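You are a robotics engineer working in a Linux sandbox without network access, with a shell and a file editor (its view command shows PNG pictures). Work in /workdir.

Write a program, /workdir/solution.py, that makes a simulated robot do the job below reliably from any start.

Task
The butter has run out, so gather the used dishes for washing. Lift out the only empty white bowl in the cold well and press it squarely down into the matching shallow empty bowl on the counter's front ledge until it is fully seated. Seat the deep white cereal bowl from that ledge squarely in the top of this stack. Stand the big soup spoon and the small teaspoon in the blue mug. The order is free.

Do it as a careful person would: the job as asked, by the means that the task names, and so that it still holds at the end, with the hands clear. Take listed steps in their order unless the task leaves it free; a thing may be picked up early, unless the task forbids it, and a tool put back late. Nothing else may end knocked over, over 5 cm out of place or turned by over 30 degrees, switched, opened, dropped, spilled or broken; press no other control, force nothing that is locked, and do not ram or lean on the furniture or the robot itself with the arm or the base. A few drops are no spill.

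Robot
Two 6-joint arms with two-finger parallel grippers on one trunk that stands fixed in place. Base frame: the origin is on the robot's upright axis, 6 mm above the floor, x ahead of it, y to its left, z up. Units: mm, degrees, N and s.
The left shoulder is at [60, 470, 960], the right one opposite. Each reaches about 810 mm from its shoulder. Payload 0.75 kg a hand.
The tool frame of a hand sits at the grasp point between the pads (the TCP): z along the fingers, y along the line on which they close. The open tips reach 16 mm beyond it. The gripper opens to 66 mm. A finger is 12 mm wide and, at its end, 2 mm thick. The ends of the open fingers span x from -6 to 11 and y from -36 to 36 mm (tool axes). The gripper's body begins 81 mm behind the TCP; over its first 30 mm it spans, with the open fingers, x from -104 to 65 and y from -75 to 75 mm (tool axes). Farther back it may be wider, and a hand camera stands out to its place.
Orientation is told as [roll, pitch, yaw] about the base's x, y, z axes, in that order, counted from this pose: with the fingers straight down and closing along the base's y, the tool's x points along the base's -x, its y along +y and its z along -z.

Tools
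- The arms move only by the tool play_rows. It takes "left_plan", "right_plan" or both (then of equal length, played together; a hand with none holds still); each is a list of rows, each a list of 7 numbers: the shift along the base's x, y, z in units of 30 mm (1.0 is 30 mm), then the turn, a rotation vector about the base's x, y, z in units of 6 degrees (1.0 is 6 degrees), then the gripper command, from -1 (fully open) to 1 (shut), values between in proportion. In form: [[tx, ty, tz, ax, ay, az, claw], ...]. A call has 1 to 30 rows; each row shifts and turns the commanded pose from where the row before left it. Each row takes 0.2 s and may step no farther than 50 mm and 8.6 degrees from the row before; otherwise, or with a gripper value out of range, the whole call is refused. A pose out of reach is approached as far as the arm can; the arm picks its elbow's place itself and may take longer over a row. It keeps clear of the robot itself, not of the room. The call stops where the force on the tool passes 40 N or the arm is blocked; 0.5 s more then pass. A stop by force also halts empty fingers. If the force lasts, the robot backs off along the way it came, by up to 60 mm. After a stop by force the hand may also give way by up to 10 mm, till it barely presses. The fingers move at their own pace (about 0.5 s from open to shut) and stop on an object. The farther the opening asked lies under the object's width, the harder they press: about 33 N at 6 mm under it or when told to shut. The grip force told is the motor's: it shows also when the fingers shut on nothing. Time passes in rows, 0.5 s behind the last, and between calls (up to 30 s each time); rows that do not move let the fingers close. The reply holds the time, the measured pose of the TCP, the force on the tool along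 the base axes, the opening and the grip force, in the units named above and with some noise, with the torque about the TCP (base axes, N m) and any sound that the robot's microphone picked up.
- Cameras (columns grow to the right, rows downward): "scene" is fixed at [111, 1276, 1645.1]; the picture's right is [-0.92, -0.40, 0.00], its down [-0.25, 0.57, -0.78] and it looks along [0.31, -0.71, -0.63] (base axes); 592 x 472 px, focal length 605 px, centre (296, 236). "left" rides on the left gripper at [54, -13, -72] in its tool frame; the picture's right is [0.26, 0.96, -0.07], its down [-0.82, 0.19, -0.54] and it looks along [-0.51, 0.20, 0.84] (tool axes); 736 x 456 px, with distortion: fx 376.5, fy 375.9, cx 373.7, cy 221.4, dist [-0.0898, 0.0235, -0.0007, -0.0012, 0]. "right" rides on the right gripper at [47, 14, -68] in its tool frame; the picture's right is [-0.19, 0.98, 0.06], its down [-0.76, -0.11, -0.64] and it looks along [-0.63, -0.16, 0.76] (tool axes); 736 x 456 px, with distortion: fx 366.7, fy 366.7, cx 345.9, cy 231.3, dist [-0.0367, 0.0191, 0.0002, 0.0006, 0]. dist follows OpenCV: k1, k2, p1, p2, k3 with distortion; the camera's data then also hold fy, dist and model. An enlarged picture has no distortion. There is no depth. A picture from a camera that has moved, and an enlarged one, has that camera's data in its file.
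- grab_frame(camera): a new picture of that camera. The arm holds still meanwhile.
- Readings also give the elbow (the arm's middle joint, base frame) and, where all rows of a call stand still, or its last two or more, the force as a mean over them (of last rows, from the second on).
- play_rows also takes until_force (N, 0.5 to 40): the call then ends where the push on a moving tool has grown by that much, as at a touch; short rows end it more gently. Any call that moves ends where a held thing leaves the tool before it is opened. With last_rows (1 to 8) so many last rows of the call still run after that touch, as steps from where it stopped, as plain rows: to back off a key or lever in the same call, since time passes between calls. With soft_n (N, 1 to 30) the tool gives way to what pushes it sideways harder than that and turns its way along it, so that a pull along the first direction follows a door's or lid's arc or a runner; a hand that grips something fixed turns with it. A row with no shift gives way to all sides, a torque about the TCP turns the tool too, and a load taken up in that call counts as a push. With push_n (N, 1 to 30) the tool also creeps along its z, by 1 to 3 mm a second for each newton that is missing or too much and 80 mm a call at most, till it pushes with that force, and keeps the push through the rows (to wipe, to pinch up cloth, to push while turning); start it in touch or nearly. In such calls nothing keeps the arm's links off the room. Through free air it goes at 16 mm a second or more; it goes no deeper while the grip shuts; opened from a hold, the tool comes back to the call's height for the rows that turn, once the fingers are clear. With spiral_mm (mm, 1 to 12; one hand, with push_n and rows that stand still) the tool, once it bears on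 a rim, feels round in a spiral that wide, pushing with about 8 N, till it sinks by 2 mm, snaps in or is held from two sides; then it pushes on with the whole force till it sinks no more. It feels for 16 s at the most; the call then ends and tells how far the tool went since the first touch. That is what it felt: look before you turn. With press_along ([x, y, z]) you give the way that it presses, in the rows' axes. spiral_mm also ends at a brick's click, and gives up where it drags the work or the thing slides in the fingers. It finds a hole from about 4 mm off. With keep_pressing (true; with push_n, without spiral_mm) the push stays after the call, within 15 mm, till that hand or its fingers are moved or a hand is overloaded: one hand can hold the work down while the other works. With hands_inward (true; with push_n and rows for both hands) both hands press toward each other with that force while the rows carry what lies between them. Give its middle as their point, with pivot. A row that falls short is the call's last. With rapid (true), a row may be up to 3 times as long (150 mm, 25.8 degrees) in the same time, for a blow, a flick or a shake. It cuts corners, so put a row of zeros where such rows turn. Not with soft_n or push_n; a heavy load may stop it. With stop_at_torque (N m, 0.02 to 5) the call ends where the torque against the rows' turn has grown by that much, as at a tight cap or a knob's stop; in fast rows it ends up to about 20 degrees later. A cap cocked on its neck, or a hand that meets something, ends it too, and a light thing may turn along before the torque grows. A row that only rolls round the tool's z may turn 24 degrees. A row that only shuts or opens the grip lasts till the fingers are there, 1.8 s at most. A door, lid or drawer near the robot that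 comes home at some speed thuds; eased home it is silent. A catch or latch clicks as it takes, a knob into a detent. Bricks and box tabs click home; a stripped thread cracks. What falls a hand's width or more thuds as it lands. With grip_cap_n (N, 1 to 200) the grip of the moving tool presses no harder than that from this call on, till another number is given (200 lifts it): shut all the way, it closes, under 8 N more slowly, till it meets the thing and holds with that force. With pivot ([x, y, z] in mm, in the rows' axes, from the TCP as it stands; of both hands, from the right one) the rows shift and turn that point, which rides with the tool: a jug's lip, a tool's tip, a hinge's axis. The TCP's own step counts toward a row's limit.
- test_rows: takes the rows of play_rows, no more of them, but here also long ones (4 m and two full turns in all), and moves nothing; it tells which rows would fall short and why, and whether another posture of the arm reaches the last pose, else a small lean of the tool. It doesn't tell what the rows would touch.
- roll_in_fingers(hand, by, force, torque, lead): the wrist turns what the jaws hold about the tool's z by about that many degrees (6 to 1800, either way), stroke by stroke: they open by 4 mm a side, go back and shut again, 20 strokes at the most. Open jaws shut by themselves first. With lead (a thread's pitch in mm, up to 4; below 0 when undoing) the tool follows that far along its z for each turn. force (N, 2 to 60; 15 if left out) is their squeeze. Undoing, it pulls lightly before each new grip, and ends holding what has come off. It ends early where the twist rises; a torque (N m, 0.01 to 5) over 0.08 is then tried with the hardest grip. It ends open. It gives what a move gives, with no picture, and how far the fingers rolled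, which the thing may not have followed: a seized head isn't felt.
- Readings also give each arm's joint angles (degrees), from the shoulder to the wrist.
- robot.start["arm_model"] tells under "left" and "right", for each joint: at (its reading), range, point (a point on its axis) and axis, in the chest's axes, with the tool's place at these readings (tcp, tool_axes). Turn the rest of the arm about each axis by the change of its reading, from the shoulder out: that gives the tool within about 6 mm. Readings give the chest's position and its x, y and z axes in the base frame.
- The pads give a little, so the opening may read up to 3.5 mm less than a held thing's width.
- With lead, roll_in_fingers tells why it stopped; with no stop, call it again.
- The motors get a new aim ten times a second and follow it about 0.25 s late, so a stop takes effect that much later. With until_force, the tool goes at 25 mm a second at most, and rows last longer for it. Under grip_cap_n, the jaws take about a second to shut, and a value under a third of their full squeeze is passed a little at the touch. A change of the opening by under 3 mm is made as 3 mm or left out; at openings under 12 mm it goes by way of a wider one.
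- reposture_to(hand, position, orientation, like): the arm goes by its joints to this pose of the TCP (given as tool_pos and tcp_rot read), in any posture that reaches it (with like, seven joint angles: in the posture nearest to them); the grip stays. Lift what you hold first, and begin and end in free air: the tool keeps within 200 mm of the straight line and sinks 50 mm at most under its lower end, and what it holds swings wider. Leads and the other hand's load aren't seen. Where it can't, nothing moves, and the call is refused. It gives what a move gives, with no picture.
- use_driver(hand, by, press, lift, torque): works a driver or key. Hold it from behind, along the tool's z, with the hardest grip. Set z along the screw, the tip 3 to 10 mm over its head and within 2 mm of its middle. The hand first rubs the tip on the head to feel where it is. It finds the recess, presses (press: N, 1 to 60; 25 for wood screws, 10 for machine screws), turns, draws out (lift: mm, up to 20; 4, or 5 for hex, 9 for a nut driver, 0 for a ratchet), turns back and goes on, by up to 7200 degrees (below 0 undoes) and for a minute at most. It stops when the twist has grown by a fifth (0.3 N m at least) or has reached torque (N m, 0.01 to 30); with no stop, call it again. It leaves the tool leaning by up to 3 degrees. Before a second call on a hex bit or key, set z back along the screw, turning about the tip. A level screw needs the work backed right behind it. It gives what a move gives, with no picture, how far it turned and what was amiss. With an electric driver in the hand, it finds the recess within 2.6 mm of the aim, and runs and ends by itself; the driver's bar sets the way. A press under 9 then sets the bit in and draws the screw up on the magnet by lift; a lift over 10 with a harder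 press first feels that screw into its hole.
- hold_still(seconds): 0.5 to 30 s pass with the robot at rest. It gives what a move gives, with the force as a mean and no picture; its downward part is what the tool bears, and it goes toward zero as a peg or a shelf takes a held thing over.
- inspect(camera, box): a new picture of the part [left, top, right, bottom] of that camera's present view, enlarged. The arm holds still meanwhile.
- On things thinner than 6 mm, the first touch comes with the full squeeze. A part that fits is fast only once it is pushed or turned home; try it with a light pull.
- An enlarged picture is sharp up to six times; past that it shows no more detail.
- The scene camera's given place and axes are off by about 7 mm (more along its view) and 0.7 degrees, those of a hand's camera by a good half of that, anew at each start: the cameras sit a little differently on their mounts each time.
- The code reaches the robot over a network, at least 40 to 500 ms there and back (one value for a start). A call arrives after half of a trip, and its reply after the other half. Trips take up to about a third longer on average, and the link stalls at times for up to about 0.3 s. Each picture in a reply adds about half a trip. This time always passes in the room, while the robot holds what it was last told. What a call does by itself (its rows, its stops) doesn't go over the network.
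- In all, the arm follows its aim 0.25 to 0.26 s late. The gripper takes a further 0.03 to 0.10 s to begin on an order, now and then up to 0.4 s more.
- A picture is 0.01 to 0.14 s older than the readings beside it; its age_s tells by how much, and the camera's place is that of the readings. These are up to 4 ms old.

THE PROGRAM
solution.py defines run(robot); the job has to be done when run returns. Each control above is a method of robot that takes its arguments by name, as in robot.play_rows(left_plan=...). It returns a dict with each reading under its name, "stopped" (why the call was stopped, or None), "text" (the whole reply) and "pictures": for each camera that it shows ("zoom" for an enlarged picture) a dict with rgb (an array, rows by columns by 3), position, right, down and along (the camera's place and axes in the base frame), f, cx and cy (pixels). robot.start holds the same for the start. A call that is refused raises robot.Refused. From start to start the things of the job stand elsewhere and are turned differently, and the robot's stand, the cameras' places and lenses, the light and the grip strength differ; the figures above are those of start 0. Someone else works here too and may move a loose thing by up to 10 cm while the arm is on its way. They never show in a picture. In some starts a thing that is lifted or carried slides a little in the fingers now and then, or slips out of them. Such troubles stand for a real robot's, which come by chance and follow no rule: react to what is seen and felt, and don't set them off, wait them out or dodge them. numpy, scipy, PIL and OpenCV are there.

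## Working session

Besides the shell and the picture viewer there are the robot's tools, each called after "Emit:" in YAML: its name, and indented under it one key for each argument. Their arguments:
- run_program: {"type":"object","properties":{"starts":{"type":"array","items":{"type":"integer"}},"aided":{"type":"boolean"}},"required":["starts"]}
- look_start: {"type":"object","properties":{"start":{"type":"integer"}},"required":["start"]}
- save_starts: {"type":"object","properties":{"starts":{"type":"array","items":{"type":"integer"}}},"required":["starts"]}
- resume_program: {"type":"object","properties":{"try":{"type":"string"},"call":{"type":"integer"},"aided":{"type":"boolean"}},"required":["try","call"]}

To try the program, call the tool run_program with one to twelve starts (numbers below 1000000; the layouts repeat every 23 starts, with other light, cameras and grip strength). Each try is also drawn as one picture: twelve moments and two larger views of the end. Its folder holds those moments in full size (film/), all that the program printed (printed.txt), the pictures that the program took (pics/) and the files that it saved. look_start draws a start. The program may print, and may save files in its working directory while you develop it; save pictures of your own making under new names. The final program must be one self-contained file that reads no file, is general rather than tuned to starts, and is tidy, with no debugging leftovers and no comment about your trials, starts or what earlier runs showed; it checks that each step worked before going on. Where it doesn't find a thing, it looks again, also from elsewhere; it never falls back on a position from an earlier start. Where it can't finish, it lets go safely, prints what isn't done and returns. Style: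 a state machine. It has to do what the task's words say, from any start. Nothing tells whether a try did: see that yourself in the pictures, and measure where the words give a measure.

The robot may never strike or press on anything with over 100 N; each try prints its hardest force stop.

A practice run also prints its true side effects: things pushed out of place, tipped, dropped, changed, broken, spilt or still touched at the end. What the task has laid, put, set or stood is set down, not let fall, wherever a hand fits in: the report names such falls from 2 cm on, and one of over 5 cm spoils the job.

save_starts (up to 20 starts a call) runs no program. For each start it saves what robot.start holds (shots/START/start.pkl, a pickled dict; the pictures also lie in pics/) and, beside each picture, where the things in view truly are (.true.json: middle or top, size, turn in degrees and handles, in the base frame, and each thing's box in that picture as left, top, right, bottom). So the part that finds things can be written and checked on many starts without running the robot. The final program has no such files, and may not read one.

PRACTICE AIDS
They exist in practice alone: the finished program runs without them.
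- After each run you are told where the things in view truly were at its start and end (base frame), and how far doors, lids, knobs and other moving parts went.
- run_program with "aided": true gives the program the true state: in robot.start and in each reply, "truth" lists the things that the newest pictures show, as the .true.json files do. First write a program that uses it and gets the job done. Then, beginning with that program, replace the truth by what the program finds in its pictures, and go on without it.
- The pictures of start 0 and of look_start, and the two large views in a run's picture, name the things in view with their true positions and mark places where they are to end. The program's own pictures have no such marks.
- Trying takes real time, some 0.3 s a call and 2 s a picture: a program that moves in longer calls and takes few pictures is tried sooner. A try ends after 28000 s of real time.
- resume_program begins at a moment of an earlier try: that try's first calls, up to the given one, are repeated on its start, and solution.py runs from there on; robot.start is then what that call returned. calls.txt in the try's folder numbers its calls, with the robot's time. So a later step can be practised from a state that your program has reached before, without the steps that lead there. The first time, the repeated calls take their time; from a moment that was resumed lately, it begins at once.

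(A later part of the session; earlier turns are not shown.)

```bash
cd /workdir && cat src/i_job.py
```

```text
# ------------------------------------------------------------------ the job

class Job:
    """The state machine. Each state is a method that returns the next one."""

    MOST_SETBACKS = 8
    LEVEL = 2.0  # a tilt that isn't worth correcting
    SQUARE = 3.5  # the most that a seated bowl may tilt

    def __init__(self, robot):
        self.room = room = Room(robot)
        self.troubles = (Setback, robot.Refused)
        self.todo = {room: self.look_round, room.butter: self.find_bowl, room.cereal: self.find_bowl,
                     **{spoon: self.find_spoon for spoon in room.spoons}}
        self.setbacks = dict.fromkeys(self.todo, 0)
        self.doubted, self.fallbacks, self.jolted = [], [], False
        self.item = self.arm = self.grasp = self.held = self.place = self.home = self.missing_at = None

    def run(self):
        state = self.choose
        while state:
            try:
                state = state()
            except self.troubles as trouble:
                print(f"Setback: {trouble}")
                state, self.missing_at = self.recover, getattr(trouble, "place", None)

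    def choose(self):
        """Goes on with the first thing that is left to do and not given up."""
        room = self.room
        for item, state in self.todo.items():
            waits = room in self.todo or (item is room.cereal and room.stack is room.base)
            if self.setbacks[item] < self.MOST_SETBACKS and (item is room or not waits):
                self.item, self.missing_at = item, self.missing_at if item is self.item else None
                return state
        return self.finish

    def done(self):
        del self.todo[self.item]
        return self.choose

    def doubt(self, place):
        """Turns back for a fresh look at the thing in work, unless one has already shown it in this place."""
        if all(norm(place - other) > 8 for other in self.doubted):
            self.doubted.append(place)
            raise Setback(f"the {self.item.name} is not seen where it was")

    def pick_up(self, points, heights, carry):
        """Shuts the fingers on the thing that these points lie on, lifts it and goes on to `carry`."""
        self.arm.grip(0)
        self.arm.load = self.held.apply(points)
        self.fallbacks = [carry, carry, self.put_back, self.put_down, self.finish]
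        self.arm.lift(heights)
        return carry

    def look_round(self):
        self.room.map_out()
        return self.done

    def find_bowl(self):
        """Looks where a bowl stands, and chooses the arm and the grasp."""
        room, bowl = self.room, self.item
        if not bowl.known:
            return self.find_fallen_bowl
        self.arm = arm = room.use(room.nearest_arm(bowl.rim, room.stack.rim))
        room.locate(bowl, arm)
        self.grasp = bowl_grasp(arm, bowl)
        if self.grasp.clearance < -5:
            raise Setback(f"the {bowl.name} can't be reached")
        return self.take_bowl

    def find_fallen_bowl(self):
        """Looks where a bowl has got to that has left the hand. It may have hit the stack, which is seated anew."""
        room, bowl = self.room, self.item
        lost = bowl.rim if self.missing_at is None else self.missing_at
        if not room.seek_fallen(bowl, lost):
            if norm(level(lost - room.stack.rim)) > 1.6 * bowl.shape.radius:
                raise Setback(f"the {bowl.name} is not found", lost)
            self.jolted = room.stack is not room.base
            return self.count_in_stack
        if room.stack is not room.base and not room.covers_stack(bowl):
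            self.todo = {room.stack: self.square_bowl, **self.todo}
        return self.choose

    def take_bowl(self):
        """Pinches the wall of a bowl, if a last look shows it still in its place."""
        room, arm, bowl, grasp = self.room, self.arm, self.item, self.grasp
        arm.opening = RIM_GAP
        arm.travel(arm.raised(grasp.pose, 150), 20)
        if not arm.lower(grasp.pose, (110, 75, 45)):
            raise Setback(f"the way down to the {bowl.name} is blocked")
        if not (room.stands_still(bowl, room.zoom(bowl.rim, 130)) or room.stands_still(bowl, room.shoot(arm.side))):
            self.doubt(bowl.rim)
        arm.lower(grasp.pose, (20, 6, 0))
        arm.ease_down(grasp.pose.p[2] + 3)
        if arm.pose.p[2] > grasp.pose.p[2] + 8:
            raise Setback(f"the fingers don't get over the {bowl.name}'s rim")
        self.held = grasp.held.shifted(arm.pose.local(grasp.pose.p) * [1, 0, 1])
        bowl.known, self.home = False, self.home if bowl.fallen else bowl.rim
        return self.pick_up(bowl.shape.skin, (25, 60, 120, 190) if bowl.height < 0 else (25, 50),
                            self.clear_stack if room.covers_stack(bowl) else self.carry_bowl)

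    def clear_stack(self):
        """Takes a bowl that has lain across the stack back to its place on the ledge."""
        place = placing_pose(self.room, self.arm, self.held, all_round(self.home), self.room.stack, 45)
        self.grasp = self.grasp._replace(pose=place.times(self.held.inverse()))
        return self.put_back

    def carry_bowl(self):
        """Brings a bowl over the stack, and looks how it hangs and where the stack is."""
        room, arm, bowl = self.room, self.arm, self.item
        for _ in range(4):
            seat = room.stack.rim + UP * bowl.shape.nesting
            self.place = placing_pose(room, arm, self.held, all_round(seat), room.stack, 80)
            tool = self.place.times(self.held.inverse())
            if not self.wedged:
                arm.travel(arm.raised(tool, 110), 20)
            if self.wedged:
                return self.regrip_bowl
            arm.lower(tool, (80, 62))
            held, seen = room.held_bowl(arm, bowl.shape, self.held)
            if held:
                self.held, arm.load = held, held.apply(bowl.shape.skin)
            if not seen:
                room.find_again(room.stack, arm)
            if norm(level(room.stack.rim - seat)) < 15:
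                return self.nest_bowl
        raise Setback(f"the {room.stack.name} doesn't stand still")

    @property
    def wedged(self):
        """Whether a bowl has swung down in the fingers, so that its wall holds them far apart."""
        return self.arm.gap > self.item.shape.bite / 2

    def regrip_bowl(self):
        """Squeezes a bowl that has swung down. If that doesn't right it, it goes back to be taken anew."""
        arm = self.arm
        arm.grip(0)
        if not self.wedged:
            return self.carry_bowl
        arm.load = arm.pose.local(arm.pose.times(self.held).apply(self.item.shape.skin) - UP * 40)
        return self.put_back

    def nest_bowl(self):
        """Lowers a bowl into the stack, as level as the arm can hold it, and lets go."""
        room, arm, bowl = self.room, self.arm, self.item
        seat = room.stack.rim + UP * bowl.shape.nesting
        hanging = Pose(seat, arm.pose.R @ self.held.R)
        places = (hanging.towards(Pose(seat, self.place.R), share) for share in (1, 0.7, 0.4))
        place = next((p for p in places if handiest(room, arm, self.held, [p], room.stack, 20, 0)[1]), hanging)
        tool = place.times(self.held.inverse()).shifted(UP * max(16 - bowl.shape.nesting, 1))
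        above = arm.pose.apply(self.held.p)[2] - seat[2]
        if not arm.lower(tool, [height for height in (45, 30, 18) if height < above] + [10]):
            raise Setback(f"the {bowl.name} doesn't go into the stack")
        arm.lower(tool, (4, 0))
        arm.let_go(10, 50)
        arm.lift((50,))
        return self.count_in_stack

    def count_in_stack(self):
        self.room.add_to_stack(self.item)
        self.todo[self.item] = self.square_bowl
        return self.square_bowl

    def square_bowl(self):
        """Eases down the high side of a bowl that sits askew."""
        room, bowl = self.room, self.item
        for share in (1, 0.7, 0.7):
            pose = room.top_of_stack(self.arm)
            if pose.tilt < self.LEVEL:
                break
            high = unit(np.cross(np.cross(pose.R[:, 2], UP), pose.R[:, 2])) * (bowl.shape.radius - 2)
            self.push_rim(pose.p, high, share * high[2])
        return self.rock_bowl if self.jolted else self.press_bowl

    def rock_bowl(self):
        """Rocks a bowl that has fallen into the stack, which settles the one that it has hit."""
        self.jolted = False
        for way in heading(np.array([0, 180, 90, 270])):
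            self.push_rim(self.item.rim, way * (self.item.shape.radius - 2), 2)
        return self.square_bowl

    def push_rim(self, middle, spoke, by):
        with self.fingers_over(middle + spoke, bearing(spoke) + np.array([0, 180])) as tool:
            self.arm.ease_down(tool.p[2] - by)

    def press_bowl(self):
        """Presses on the floor of a bowl, then checks that it is down in its seat and level.

        Matching bowls bear on each other by their walls and can bind just short of the seat, so they are worked in.
        """
        room, arm, bowl = self.room, self.arm, self.item
        with self.fingers_over(bowl.rim - UP * bowl.shape.depth, range(0, 360, 10)) as tool:
            arm.press(18, 3)
            reached = arm.work_in(8) if bowl is room.butter else arm.pose.p[2]
        if abs(reached - tool.p[2]) > 7:
            raise Setback(f"the {bowl.name} is not felt at the depth of its seat")
        if room.top_of_stack(arm).tilt > self.SQUARE:
            raise Setback(f"the {bowl.name} sits askew")
        return self.done

    @contextlib.contextmanager
    def fingers_over(self, point, yaws):
        """Holds the shut fingers just over a point of the stack; gives the tool's pose with them on it."""
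        room, arm = self.room, self.arm
        tips = Pose(np.array([2.5, 0, TIP]), FINGERS_DOWN)
        lean = arm.within_reach(Pose(point + UP * 110, turn([0, 0, arm.bearing_to(point)]) @ FINGERS_DOWN)).R
        lean = turn(1.3 * swing_between(-UP, lean[:, 2]))
        places = [Pose(point, lean @ turn([0, 0, yaw])) for yaw in yaws]
        tool = placing_pose(room, arm, tips, places, room.stack, 60).times(tips.inverse())
        clear = max(room.stack.rim[2] - point[2], 0) + 45
        arm.opening = 0
        arm.travel(arm.raised(tool, clear), 20)
        arm.lower(tool, (25, 12))
        yield tool
        arm.lift((30, clear))

    def find_spoon(self):
        """Looks where a spoon lies, and chooses the arm and the grasp."""
        room, spoon, near = self.room, self.item, self.missing_at
        spoon.backdrop = spoon.backdrop or room.mug_picture()
        if near is not None and norm(level(near - room.mug.rim)) < MUG_BORE:
            self.place = standing_poses(spoon.shape, room.mug, ways=[unit(level(self.arm.pose.p - near))])[0]
            return self.count_in_mug
        if not spoon.pose and not room.seek_spoons(spoon, near):
            if not spoon.hunches:
                raise Setback(f"the {spoon.name} is not found")
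            spoon.pose = top_rated(spoon.hunches)
        arm = room.nearest_arm(spoon.pose.p)
        with contextlib.suppress(Setback):
            arm = spoon_plan(room, spoon)[0]
        self.arm = room.use(arm)
        room.locate_spoon(spoon, arm)
        taker, self.grasp, self.place = spoon_plan(room, spoon, arm)
        if taker is not arm:
            raise Setback(f"the {spoon.name} lies better for the other arm")
        return self.take_spoon

    def take_spoon(self):
        """Pinches the handle of a spoon, if a last look shows it still in its place."""
        room, arm, spoon, self.held = self.room, self.arm, self.item, self.grasp.held
        arm.opening = HANDLE_GAP
        arm.travel(arm.raised(self.grasp.pose, 110), 20)
        if not arm.lower(self.grasp.pose, (75, 45)):
            raise Setback(f"the way down to the {spoon.name} is blocked")
        if not room.sight_handle(spoon, room.shoot(arm.side)):
            self.doubt(spoon.pose.p)
        arm.lower(spoon.pose.times(self.held.inverse()), (25, 12, 6))
        arm.press(3, 1.6)
        spoon.pose = None
        return self.pick_up(spoon.shape.outline[::3], (20, 45), self.shift_spoon if self.place else self.view_spoon)

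    def shift_spoon(self):
        """Lays a spoon where an arm can pinch it the right way for the mug."""
        arm, tool = self.arm, self.place.times(self.held.inverse())
        arm.travel(arm.raised(tool, 45), 20)
        arm.set_down(tool)
        self.item.pose, self.missing_at = self.place, None
        self.setbacks[self.item] += 0.5
        return self.choose

    def view_spoon(self):
        """Turns a spoon head down near the mug, and looks how it hangs in the fingers."""
        room, arm, shape, held = self.room, self.arm, self.item.shape, self.grasp.held
        tool = pose_in_mug(room, arm, shape, held).times(held.inverse())
        poses = showing_poses(room, arm, arm.raised(tool, OVER_MUG + 60))
        pictures, tools = [], []
        for pose in poses:
            arm.travel(pose, 20)
            pictures.append(room.zoom((poses[0].p + poses[1].p) / 2 - UP * 25, 150))
            tools.append(arm.pose)
        self.held = hanging_spoon(pictures, tools, shape, held) or held
        arm.load = self.held.apply(shape.outline[::3])
        return self.carry_spoon

    def carry_spoon(self):
        """Brings a spoon over the mug, and looks where the mug is."""
        room, arm, spoon, mug = self.room, self.arm, self.item, self.room.mug
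        for _ in range(4):
            rim = mug.rim
            self.place = pose_in_mug(room, arm, spoon.shape, self.held)
            tool = self.place.times(self.held.inverse())
            if clear_of_rim(tool, mug).p[2] > tool.p[2] + 20:
                raise Setback(f"the {spoon.name} is held too near its head to reach the mug's floor")
            arm.travel(arm.raised(tool, OVER_MUG + 60), 20)
            arm.lower(tool, (OVER_MUG + 25, OVER_MUG + 5))
            if not room.observe(room.zoom(rim + UP * 30, 170), [mug]):
                room.find_again(mug, arm)
            self.place = self.place.shifted(mug.rim - rim)
            if norm(mug.rim - rim) < 10:
                return self.stand_spoon
        raise Setback("the mug doesn't stand still")

    def stand_spoon(self):
        """Lowers a spoon into the mug, working it past one that is already there."""
        room, arm, spoon = self.room, self.arm, self.item
        if not arm.lower(self.place.times(self.held.inverse()), (MUG_DEPTH + 8, 78, 60)):
            raise Setback(f"the {spoon.name} doesn't go into the mug")
        rim = room.mug.rim
        room.observe(room.zoom(rim, 170), [room.mug])
        if norm(room.mug.rim - rim) > 15:
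            raise Setback("the mug has been moved")
        free, ahead = room.free_side_of_mug(), unit(level(self.place.R[:, 2]))
        onward = ahead if free @ ahead > -0.3 else -0.7 * ahead
        for step, near_enough in ((0, 12), (7, 16), (14, 25), (-14, 25), (14, 42)):
            self.place = standing_poses(spoon.shape, room.mug, 8 * free + step * onward, ways=[-ahead])[0]
            tool = clear_of_rim(self.place.times(self.held.inverse()), room.mug)
            arm.lower(tool, (40, 24, 11, 4, 0))
            if arm.pose.p[2] - tool.p[2] < near_enough:
                break
        else:
            raise Setback(f"the {spoon.name} doesn't get down to the mug's floor")
        arm.let_go(16, 60, 20)
        arm.lift((50,))
        return self.count_in_mug

    def count_in_mug(self):
        self.item.pose, self.item.in_mug = self.place, True
        self.todo[self.item] = self.check_spoon
        return self.check_spoon

    def check_spoon(self):
        """Makes sure that a spoon stands in the mug: it is seen there, or else nowhere on the ledge."""
        room, spoon = self.room, self.item
        if room.sight_in_mug(spoon):
            return self.done
        room.locate(room.mug, room.use(self.arm))
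        lying = Spoon(spoon.name, spoon.shape)
        if room.seek_spoons(lying, room.mug.rim):
            spoon.pose, spoon.in_mug, self.todo[spoon] = lying.pose, False, self.find_spoon
            raise Setback(f"the {spoon.name} has missed the mug")
        print(f"The {spoon.name} is not clearly seen in the mug, but lies nowhere else.")
        return self.done

    def recover(self):
        """Gets the hand clear. If it still holds something, it tries twice more and then puts it back."""
        self.setbacks[self.item] += 1
        arm = self.arm
        if arm and len(arm.load):
            self.missing_at = arm.pose.apply(self.held.p)
        with contextlib.suppress(*self.troubles):
            while arm and arm.lowest < self.room.survey.counter + 105 and arm.lift((50,)) > 10:
                pass
        return self.fallbacks.pop(0) if arm and len(arm.load) else self.choose

    def put_back(self):
        arm, tool = self.arm, self.grasp.pose
        arm.travel(arm.raised(tool, 45 if tool.p[2] > self.room.survey.counter else 190), 20)
        arm.set_down(tool)
        self.missing_at = tool.p
        return self.recover

    def put_down(self):
        arm = self.arm
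        arm.set_down(arm.pose.shifted(UP * (self.room.survey.counter - arm.lowest)))
        return self.recover

    def finish(self):
        for arm in self.room.arms.values():
            with contextlib.suppress(*self.troubles):
                self.room.park(arm)
        left = [item.name for item in self.todo if item is not self.room]
        print("Not done: " + ", ".join(left) if left else "All done.")


def run(robot):
    """Does the job, and prints whether all of it is done."""
    Job(robot).run()
```

```bash
cd /workdir && cat src/f_arm.py src/h_plans.py
```

```text
# ------------------------------------------------------------------ one arm

FULL_GAP = 66.0
TIP = 16.0
NO_LOAD = np.zeros((0, 3))


class Setback(Exception):
    """A step did not work out. If a thing has gone missing, `place` is where it was last."""

    def __init__(self, why, place=None):
        super().__init__(why)
        self.place = place


def balls(xs, ys, zs, radius):
    return [[*point, radius] for point in itertools.product(xs, ys, zs)]


def placed(some_balls, pose):
    return np.column_stack([pose.apply(some_balls[:, :3]), some_balls[:, 3]])


# Balls (x, y, z, radius) that fill the gripper without its fingers: rail, plate, motor and bracket.
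GRIPPER = np.array(balls([-6, 6], np.linspace(-65, 65, 9), [-87], 13) + balls([-25, 25], [-15, 15], [-95], 9)
                   + balls([-28, -3], [0], [-114], 21) + balls([-58], [0], [-122], 16)
                   + balls([-97], [-10, 10], [-112], 17) + balls([-78], [-10, 10], [-120], 16))
# The same for the link behind it, which does not roll with the tool.
WRIST = np.array(balls([0], [-14, 14], [-150, -175, -200], 20) + balls([-24], [0], [-150], 21))


class Arm:
    """Moves one arm between true poses. `obstacles(side)` gives what is in its way, by name."""

    def __init__(self, robot, side, survey, obstacles):
        self.robot, self.side, self.survey, self.obstacles = robot, side, survey, obstacles
        self.kinematics = survey.kinematics[side]
        self.opening = FULL_GAP
        self.lead = np.zeros(6)  # which way each motor is pulling against its friction, from -1 to 1
        self.load = NO_LOAD  # points all over what the fingers hold, in the tool frame
        self.read(robot.start)
        lens = Picture(robot.start["pictures"][side], side, self.told, self.told_joints, FULL_GAP)
        self.mount = self.told.inverse().times(lens.told)
        self.gripper = np.vstack([GRIPPER, [*self.mount.apply([0, 0, -9]), 13]])

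    def read(self, reply):
        turned = Rotation.from_euler("xyz", reply[f"{self.side}_tcp_rot"], degrees=True).as_matrix()
        self.told = Pose(np.array(reply[f"{self.side}_tool_pos"], float), turned @ FINGERS_DOWN)
        self.told_joints = self.kinematics.joints(reply[f"{self.side}_joint angles"])
        self.force = np.array(reply[f"{self.side}_force"], float)
        self.gap = reply[f"{self.side}_finger_gap"]

    @property
    def pose(self):
        return self.survey.correction(self.side, self.told_joints).times(self.told)

    @property
    def lowest(self):
        """The height of the lowest point of the fingertips and their load."""
        return self.pose.apply([UP * TIP, *self.load])[:, 2].min()

    def joints_at(self, pose):
        """The joint readings at which the tool truly has this pose."""
        errors = self.survey.value
        return self.kinematics.inverse(pose.shifted(-errors[self.side, "shoulder"])) - errors[self.side, "joints"]

    def pose_at(self, joints):
        return self.survey.correction(self.side, joints).times(self.kinematics.forward(joints))

    def slack(self, *poses):
        return min(self.kinematics.slack(self.joints_at(pose)) for pose in poses)

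    def bearing_to(self, point):
        return bearing(point - self.kinematics.shoulder)

    def distance_to(self, point):
        return norm(level(point - self.kinematics.shoulder))

    def body(self, pose):
        """Balls that fill the gripper, the wrist and the forearm."""
        _, elbow, wrist = self.kinematics.chain(self.kinematics.inverse(pose))
        hinge = unit(np.cross(wrist - elbow, pose.R[:, 2]))
        frame = Pose(pose.p, np.column_stack([np.cross(hinge, pose.R[:, 2]), hinge, pose.R[:, 2]]))
        forearm = np.column_stack([np.linspace(elbow, wrist, 13)[:-1], np.full(12, 27)])
        return np.vstack([placed(self.gripper, pose), placed(WRIST, frame), forearm])

    def clearance(self, poses, obstacles, gap=None, touching=()):
        """Least distance to the obstacles, for each pose. Fingers and load may meet those in `touching`."""
        fingers = finger_sections(self.gap if gap is None else gap, 7).reshape(-1, 3)
        held = np.pad(np.vstack([fingers, self.load]), ((0, 0), (0, 1)))
        parts = np.array([np.vstack([placed(held, pose), self.body(pose)]) for pose in poses])
        least = np.full(len(poses), np.inf)
        for name, thing in obstacles.items():
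            gaps = thing.distance(parts[..., :3]) - parts[..., 3]
            least = np.minimum(least, gaps[:, len(held) if name in touching else 0:].min(1))
        return least

    def aim(self, joints):
        """The pose to command so that the soft joints come to rest at these readings."""
        reach = self.distance_to(self.kinematics.chain(joints)[2]) / 600
        sag = np.array([0, 2.0 * reach - 0.3, 0.3, 0, 0, 0])
        friction = np.array([0.12, 0.4 + 0.6 * reach, 0.3, 0.2, 0.2, 0.2])
        return self.kinematics.forward(joints + self.lead * friction - sag)

    def send(self, steps, **options):
        """Plays rows of shifts and turns. Returns why it stopped, or None."""
        rows = [[*map(float, np.divide(step, [30, 30, 30, 6, 6, 6])), 1 - 2 * self.opening / FULL_GAP]
                for step in steps]
        for first in range(0, len(rows), 30):
            reply = self.robot.play_rows(**{f"{self.side}_plan": rows[first:first + 30]}, **options)
            self.read(reply)
            if reply["stopped"]:
                self.lead = np.array([0, 1, 1, 0, 0, 0])
            if len(self.load) and self.gap < 0.8:
                lost, self.load = self.pose.apply(self.load), NO_LOAD
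                raise Setback(f"the {self.side} hand has lost its hold", lost[lost[:, 2].argmin()])
            if reply["stopped"]:
                return reply["stopped"]
        return None

    def play(self, poses, rest=0, **options):
        """Goes through these poses, then stands for `rest` rows. Returns why it stopped, or None."""
        steps, joints = [], self.kinematics.inverse(self.told)
        before = self.aim(joints)
        for wanted in map(self.joints_at, poses):
            self.lead = np.clip(self.lead + (wanted - joints) / 0.3, -1, 1)
            pose = self.aim(wanted)
            shift, spin = pose.p - before.p, turn_vector(pose.R @ before.R.T)
            count = int(max(norm(shift) / 45, norm(spin) / 8, abs(wanted[2] - joints[2]) / 7)) + 1
            steps += [np.append(shift, spin) / count] * count
            joints, before = wanted, pose
        return self.send(steps + [np.zeros(6)] * rest, **options)

    def grip(self, opening):
        self.opening = opening
        self.play([], rest=3)

    def line(self, goal, step):
        """Goes straight to a pose, by `step` a row. Returns why it stopped, or None."""
        start = self.pose
        count = int(max(norm(goal.p - start.p), 4 * norm(turn_vector(goal.R @ start.R.T))) / step) + 1
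        return self.play([start.towards(goal, (k + 1) / count) for k in range(count)])

    def lower(self, goal, heights):
        """Comes down over a pose in stages. If something holds the tool up, it eases off and returns False."""
        for height in heights:
            pushed = 0
            for _ in range(2):
                stopped = self.line(self.raised(goal, height), 20)
                short = self.pose.p[2] - goal.p[2] - height
                if short < 0.1 * height + 5:
                    break
                pushed = 0 if stopped else pushed + short
            else:
                self.send([[0, 0, pushed / 4, 0, 0, 0]] * 4)
                return False
        return True

    def ease_down(self, height):
        """Sinks to a height in steps too short to overshoot it, unless something bears the tool before."""
        for _ in range(int(self.pose.p[2] - height + 25) // 2):
            if self.pose.p[2] > height + 1:
                self.send([[0, 0, -2, 0, 0, 0]])

    def press(self, force, seconds):
        """Creeps straight down until the tool bears on something with that force."""
        return self.play([], rest=round(seconds / 0.2), push_n=force, press_along=[0, 0, -1])

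    def work_in(self, force):
        """Bears down in flat loops that die away, until the tool sinks no more. Returns the height reached."""
        rows = np.arange(31)
        loops = heading(rows * 360 / 7) * [6, 20, 0] * np.interp(rows, [0, 2, 20, 29], [0, 1, 1, 0])[:, None]
        shifts = np.diff(loops, axis=0) @ turn(UP * self.bearing_to(self.pose.p)).T
        heights = [self.pose.p[2]]
        while len(heights) < 3 or (len(heights) < 6 and heights[-1] < heights[-2] - 0.25):
            self.send(np.pad(shifts, ((0, 0), (0, 3))), push_n=force, press_along=[0, 0, -1])
            heights.append(self.pose.p[2])
        return min(heights)

    def hop(self):
        """Bends a stretched elbow by an upward and a downward stroke, which leave the tool a little higher.

        If it bends while the shoulder rises, their frictions add up to a force reading that stops the arm.
        """
        joints = self.told_joints
        if joints[2] < self.kinematics.crank + 45:
            up = [(-0.6, -1)] + [(-1.7, -0.4)] * 5 + [(-1, -0.1), (-0.5, 0.2)]
            down = [(0.5, 1)] + [(0.35, 3.5)] * 4
            self.play([self.pose_at(joints + [0, shoulder, elbow, 0, -elbow, 0])
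                       for shoulder, elbow in np.cumsum(up + down, 0)])

    def lift(self, heights):
        """Rises in stages. Returns how far it got."""
        start = self.pose
        for height in heights:
            for _ in range(4):
                if self.pose.p[2] > start.p[2] + height - 8 or not self.line(self.raised(start, height), 12):
                    break
                self.hop()
        return self.pose.p[2] - start.p[2]

    def let_go(self, wider, back, up=0):
        """Opens the fingers a little and draws them back along themselves."""
        self.load = NO_LOAD
        self.grip(min(self.gap + wider, FULL_GAP))
        self.line(self.pose.shifted(UP * up - self.pose.R[:, 2] * back), 6)

    def set_down(self, goal):
        """Lowers the load from right over a pose until something bears it, and lets go."""
        self.lower(goal, [*np.arange(25, self.pose.p[2] - goal.p[2] - 10, 30)[::-1], 12, 6])
        self.press(3, 1.6)
        self.let_go(16, 40)

    def route(self, goal, margin):
        """Poses on the lowest way to goal that keeps `margin` from things, or None."""
        start, obstacles = self.pose, self.obstacles(self.side)
        first, last = self.joints_at(start), self.joints_at(goal)
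        count = int(max(np.abs(last - first).max() / 6, norm(goal.p - start.p) / 22)) + 2
        shares = np.linspace(0, 1, count)
        swing = [self.pose_at(first + share * (last - first)) for share in shares]
        straight = [Pose(start.p + share * (goal.p - start.p), pose.R) for share, pose in zip(shares, swing)]
        at_ends = np.minimum(self.clearance([start, goal], obstacles) - 5, margin)
        for lift, way in itertools.product((0, 20, 45, 75, 110, 160, 220), (straight, swing)):
            ramp = np.arange(0, lift, 20)
            poses = ([self.raised(start, by) for by in ramp] + [self.raised(pose, lift) for pose in way]
                     + [self.raised(goal, by) for by in ramp[::-1]])
            joints = np.array([self.joints_at(pose) for pose in poses])
            gained = 3 * (len(ramp) + np.arange(count))
            across = np.clip(np.minimum(at_ends[0] + gained, at_ends[1] + gained[::-1]), 5, margin)
            wanted = np.concatenate([np.full(len(ramp), at_ends[0]), across, np.full(len(ramp), at_ends[1])])
            if (self.slack(*poses) > min(self.slack(start, goal), 3) - 2
                    and np.abs(np.diff(joints, axis=0)).max() < 25
                    and (self.clearance(poses, obstacles) >= wanted).all()):
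                return poses[1:]
        return None

    def within_reach(self, pose, slack=3.0):
        """A pose with the fingers tipped outward as far as it takes to leave the joints that much slack."""
        across = heading(self.bearing_to(pose.p) - 90)
        for tip in range(0, 50, 2):
            tipped = Pose(pose.p, turn(across * tip) @ pose.R)
            if self.slack(tipped) >= slack - 1e-6:
                break
        return tipped

    def raised(self, pose, by):
        return self.within_reach(pose.shifted(UP * by), min(self.slack(pose), 3))

    def aside(self, sight):
        """A pose near the present one in which the arm and its load are out of a line of sight."""
        pose, obstacles = self.pose, self.obstacles(self.side)
        inward = -heading(self.bearing_to(pose.p))
        poses = [swung(self.raised(pose.shifted(inward * back), up), self.kinematics.shoulder, UP * swing)
                 for back, up, swing in itertools.product((0, 60, 120), (20, 70), range(-24, 25, 6))]
        poses = [p for p in poses if self.slack(p) > 3 and self.clearance([p], obstacles)[0] > 20]
        return max(poses + [pose], key=lambda p: min(self.clearance([p], {"": sight})[0], 110) - norm(p.p - pose.p) / 9)

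    def view_of(self, target, distance, yaw=0.0, outward=10.0, leftward=0.0, margin=45.0):
        """The safe pose nearest to the one asked for that has target in the clear part of the picture."""
        obstacles, facing = self.obstacles(self.side), turn([0, 0, self.bearing_to(target)])
        above_fingers = FINGERS_DOWN @ self.mount.R @ [0, -0.25, 1]
        aim = turn(swing_between(above_fingers, -UP)) @ FINGERS_DOWN
        changes = np.array(list(itertools.product((0, -35, 35, 70, 120), (0, -25, 25, -50, 50, -90, 90),
                                                  range(-30, 51, 10), (0, -15, 15))))
        for change in changes[np.argsort(norm(changes / [40, 25, 10, 15]))]:
            far, spin, out, left = change + [distance, yaw, outward, leftward]
            sight = facing @ turn([left, -out, 0])
            R = sight @ turn([0, 0, spin]) @ aim
            pose = Pose(target + sight[:, 2] * far - R @ self.mount.p, R)
            if self.slack(pose) > 7 and self.clearance([pose], obstacles)[0] > margin:
                return pose
        raise Setback(f"the {self.side} camera can't be brought over there")

    def travel(self, goal, margin=30.0):
        """Goes round things to a pose. The joints' friction alone can stop it, so it goes on while it gains."""
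        stops = []
        while len(stops) < 12 and sum(norm(stop - self.pose.p) < 6 for stop in stops) < 3:
            poses = self.route(goal, margin) or self.route(goal, margin / 2)
            if not poses:
                raise Setback(f"no clear way for the {self.side} arm")
            if not self.play(poses, rest=1) and norm(self.pose.p - goal.p) < 35:
                return
            stops.append(self.pose.p)
            self.hop()
        raise Setback(f"the {self.side} arm is stopped on its way")


# ------------------------------------------------------------------ choosing grasps

RIM_GAP, HANDLE_GAP = 40.0, 34.0
HANDLE_SHARE = 0.29  # where a spoon is pinched, as a share of its length from the handle's end
MUG_DEPTH, MUG_BORE = 88.0, 35.0
OVER_MUG = MUG_DEPTH + 22

# `pose` is the tool's; `held` is the thing's pose in the tool frame once the fingers have squared it up.
Grasp = namedtuple("Grasp", "score clearance pose held")


def rim_pinch(dish, flip, azimuth, steeper, pitch, skew):
    """The tool's pose to pinch a bowl's wall, and how it then holds the bowl.

    The pads are `steeper` than the wall and `skew` to the rim, and the fingers are pitched in their plane.
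    """
    out, around = heading(azimuth), heading(azimuth + 90)
    wall = turn(around * dish.shape.slant)
    closing = flip * wall @ out
    fingers = turn(closing * pitch) @ wall @ -UP
    square = np.column_stack([np.cross(closing, fingers), closing, fingers])
    R = turn(wall @ UP * skew) @ turn(-around * steeper) @ square
    lip = out * (dish.shape.radius - 2)
    past = dish.shape.bite / np.cos(np.radians(pitch)) ** 0.5 - TIP
    return dish.pose.times(Pose(lip + R[:, 2] * past, R)), Pose(lip + fingers * past, square).inverse()


def bowl_grasp(arm, dish):
    """The best way for this arm to pinch a bowl: clear of things, and as square to the wall as can be."""
    obstacles = arm.obstacles(arm.side)

    def rated(flip, angles):
        pose, held = rim_pinch(dish, flip, *angles)
        slack = arm.slack(pose)
        if slack < 0.5:
            return Grasp(-1000 - arm.distance_to(pose.apply([0, 0, -200])), -1000, pose, held)
        clearance = arm.clearance([pose, arm.raised(pose, 50)], obstacles, RIM_GAP, [dish.name, "food"]).min()
        score = 30 * np.tanh(clearance / 16) + min(clearance, 0) + min(slack, 12) / 4
        return Grasp(score - np.abs(angles) @ [0, 0.25, 0.1, 0.2], clearance, pose, held)

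    seeds = [(flip, np.array(angles, float)) for flip, *angles in itertools.product(
        (1, -1), range(0, 360, 15), (0, 25, 45), range(-45, 46, 15), (0,))]
    seeds.sort(key=lambda seed: -rated(*seed).score)
    chance, results = np.random.default_rng(0), []
    for flip, angles in seeds[:8]:
        best = rated(flip, angles)
        for spread in np.geomspace(9, 1, 220):
            tried = np.clip(angles + chance.normal(0, spread, 4), [-720, -10, -50, -25], [720, 45, 50, 25])
            grasp = rated(flip, tried)
            if grasp.score > best.score:
                best, angles = grasp, tried
        results.append(best)
    return max(results, key=lambda grasp: grasp.score)


def handiest(room, arm, held, places, dish, above, least=3.0):
    """Of these poses for a held thing in a dish, the best to come down to from `above` higher, with its score.

    It is the better, the less the arm hides the dish from the scene camera.
    """
    obstacles, sight, best = room.obstacles(arm.side), {"sight": room.sight_line(dish.rim)}, (-np.inf, None)
    touching = [dish.name, "counter", *(spoon.name for spoon in room.spoons if spoon.in_mug and dish is room.mug)]
    for place in places:
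        pose = place.times(held.inverse())
        way = [pose.shifted(UP * by) for by in (0, above / 2, above)]
        slack = arm.slack(*way)
        clearance = arm.clearance(way, obstacles, 20, touching).min() if slack > least else 0
        if clearance > 4:
            score = (min(clearance, 30) + min(slack, 25) - np.abs(arm.joints_at(pose) - arm.told_joints).max() / 15
                     + min(arm.clearance(way[1:], sight, 20, sight).min() - 45, 0) / 4)
            best = max(best, (score, place), key=lambda entry: entry[0])
    return best


def placing_pose(room, arm, held, places, dish, above):
    place = handiest(room, arm, held, places, dish, above)[1]
    if not place:
        raise Setback(f"the {arm.side} arm has no room at the {dish.name}")
    return place


def all_round(point):
    return [Pose(point, turn([0, 0, yaw])) for yaw in range(0, 360, 10)]


def handle_pinch(shape, flip, pitch, roll, share):
    """The tool's pose in a lying spoon's frame: tips on the counter, fingers pitched towards the head."""
    fingers, closing = turn([roll, 0, 0]) @ turn([0, -pitch, 0]) @ -UP, turn([roll, 0, 0]) @ [0, flip, 0]
    R = np.column_stack([np.cross(closing, fingers), closing, fingers])
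    heel = [FINGER[0, 2] if flip * pitch > 0 else FINGER[0, 1], 0, TIP]
    return Pose(np.array([(share - 0.5) * shape.length, 0, 0]) - R @ heel, R)


def standing_poses(shape, mug, aside=ZERO, gap=6.0, ways=AROUND[::4]):
    """Poses of a spoon on the mug's floor, `aside` from its middle, with its back `gap` from the rim."""
    poses = []
    for way in ways:
        lean = np.degrees(np.arctan2(MUG_BORE - gap - aside @ way - shape.tip[2], MUG_DEPTH))
        R = turn([0, 0, bearing(-way)]) @ turn([0, 90 - lean, 0])
        poses.append(Pose(mug.rim - UP * MUG_DEPTH + aside - R @ shape.tip, R))
    return poses


def pose_in_mug(room, arm, shape, held):
    """The pose in which to stand a held spoon: as clear of the rim and of the other spoon as the arm can reach."""
    for aside, gap in ((8, 6), (6, 2), (0, 0)):
        places = standing_poses(shape, room.mug, aside * room.free_side_of_mug(), gap)
        place = handiest(room, arm, held, places, room.mug, OVER_MUG)[1]
        if place:
            return place
    raise Setback(f"the {arm.side} arm has no room at the mug")


def showing_poses(room, arm, tool):
    """Two poses near this one in which the scene camera sees a hanging spoon from beside the hand."""
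    sight, inward = unit(level(tool.p - room.scene.pose.p)), -heading(arm.bearing_to(tool.p))
    across, obstacles, rated = unit(inward - sight * (inward @ sight)), room.obstacles(arm.side), [(-1, [tool, tool])]
    for yaw, back in itertools.product(range(-90, 91, 10), (0, 50, 100)):
        pose = swung(tool, tool.p, UP * yaw).shifted(inward * back)
        poses = [pose.shifted(55 * across), pose]
        slack = arm.slack(*poses)
        if slack > 5 and arm.clearance(poses, obstacles).min() > 20:
            side_on = min(abs(pose.R[:, 1] @ sight), 0.85)
            rated.append((side_on - abs(yaw) / 300 - back / 1000 + min(slack, 20) / 150, poses))
    return top_rated(rated)


def clear_of_rim(tool, mug):
    """The tool's pose, raised if its fingers would come down on the mug's rim."""
    points = tool.apply(finger_sections(20, 60).reshape(-1, 3)) - mug.rim
    over_wall = np.abs(norm(level(points)) - (MUG.radius + MUG_BORE) / 2) < 6
    return tool.shifted(UP * np.max(3 - points[over_wall, 2], initial=0))


def standing_pinches(room, arm, shape):
    """The pinches with which an arm can stand a spoon in the mug, each with its merit."""
    pinches = []
    for flip, pitch in itertools.product((1, -1), (34, 28, 20, 10, 1)):
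        pinch = handle_pinch(shape, flip, pitch, 0, HANDLE_SHARE - 0.04 * (pitch < 15))
        score, place = handiest(room, arm, pinch.inverse(), standing_poses(shape, room.mug), room.mug, OVER_MUG, 13)
        if place:
            pinches.append((pinch, score / 2 - abs(pitch - 26) / 3))
    return pinches


def shifting_pinches(shape):
    """The pinches that are good enough to lay a spoon elsewhere, each with its merit."""
    return [(handle_pinch(shape, flip, pitch, roll, share), -abs(roll) / 2 - abs(pitch) / 8 - 20 * abs(share - 0.45))
            for flip, pitch, roll, share in itertools.product(
                (1, -1), range(-39, 42, 10), (0, -10, 10, -20, 20, -32, 32), (0.55, 0.42, 0.3, 0.12))
            if HANDLE_GAP / 2 * np.sin(np.radians(abs(roll))) < shape.handle_point(share * shape.length)[2] - 1]


def spoon_grasp(arm, pose, pinches, obstacles, least):
    """The best of these pinches for a spoon lying in this pose that keeps `least` from things, or None."""
    grasps = []
    for pinch, merit in pinches:
        tool = pose.times(pinch)
        slack = arm.slack(tool)
        if slack > 4:
            clearance = arm.clearance([tool, arm.raised(tool, 45)], obstacles, HANDLE_GAP, ["counter"]).min()
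            if clearance > least:
                score = merit + 25 * np.tanh(clearance / 15) + min(slack, 12)
                grasps.append(Grasp(score, clearance, tool, pinch.inverse()))
    return max(grasps, key=lambda grasp: grasp.score, default=None)


def free_spots(room, spoon):
    """Yields poses in which a spoon would lie clear of all else on the ledge, the nearest first."""
    things = [thing for name, thing in room.things().items() if name != spoon.name]
    spots = [Pose(point, turn([0, 0, yaw]) @ spoon.pose.R) for yaw in range(-150, 181, 30)
             for point in plane_grid(room.on_counter(room.mug.rim), 320, 40).reshape(-1, 3)]
    for spot in sorted(spots, key=lambda s: norm(s.p - spoon.pose.p) + angle_between(s.R[:, 0], spoon.pose.R[:, 0])):
        outline = spot.apply(spoon.shape.outline[::4])
        depth = -room.counter.beyond_edge(outline)
        if (30 < depth.min() and depth.max() < room.counter.LEDGE_DEPTH - 30
                and all(thing.distance(outline).min() > 30 for thing in things)):
            yield spot


def spoon_plan(room, spoon, present=None):
    """Which arm takes a spoon and how, and where it lays it if it can't go to the mug at once."""
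    arms = list(room.arms.values())
    obstacles = {name: thing for name, thing in room.obstacles().items() if name != spoon.name}
    pinches = {arm: standing_pinches(room, arm, spoon.shape) for arm in arms}

    def ranked(grasps):
        return sorted(((arm, grasp) for arm, grasp in zip(arms, grasps) if grasp),
                      key=lambda pair: -pair[1].score - 12 * (pair[0] in room.calibrated) - 60 * (pair[0] is present))

    for arm, grasp in ranked(spoon_grasp(arm, spoon.pose, pinches[arm], obstacles, 12) for arm in arms):
        return arm, grasp, None
    rough = shifting_pinches(spoon.shape)
    for arm, grasp in ranked(spoon_grasp(arm, spoon.pose, rough, obstacles, 2) for arm in arms):
        for spot in free_spots(room, spoon):
            if (spoon_grasp(arm, spot, [(grasp.held.inverse(), 0)], obstacles, 15)
                    and any(all(spoon_grasp(taker, spot.shifted(off), pinches[taker], obstacles, 15)
                                for off in 15 * AROUND[::30]) for taker in {arm, *room.calibrated})):
                return arm, grasp, spot
    raise Setback(f"the {spoon.name} can't be taken where it lies")
```

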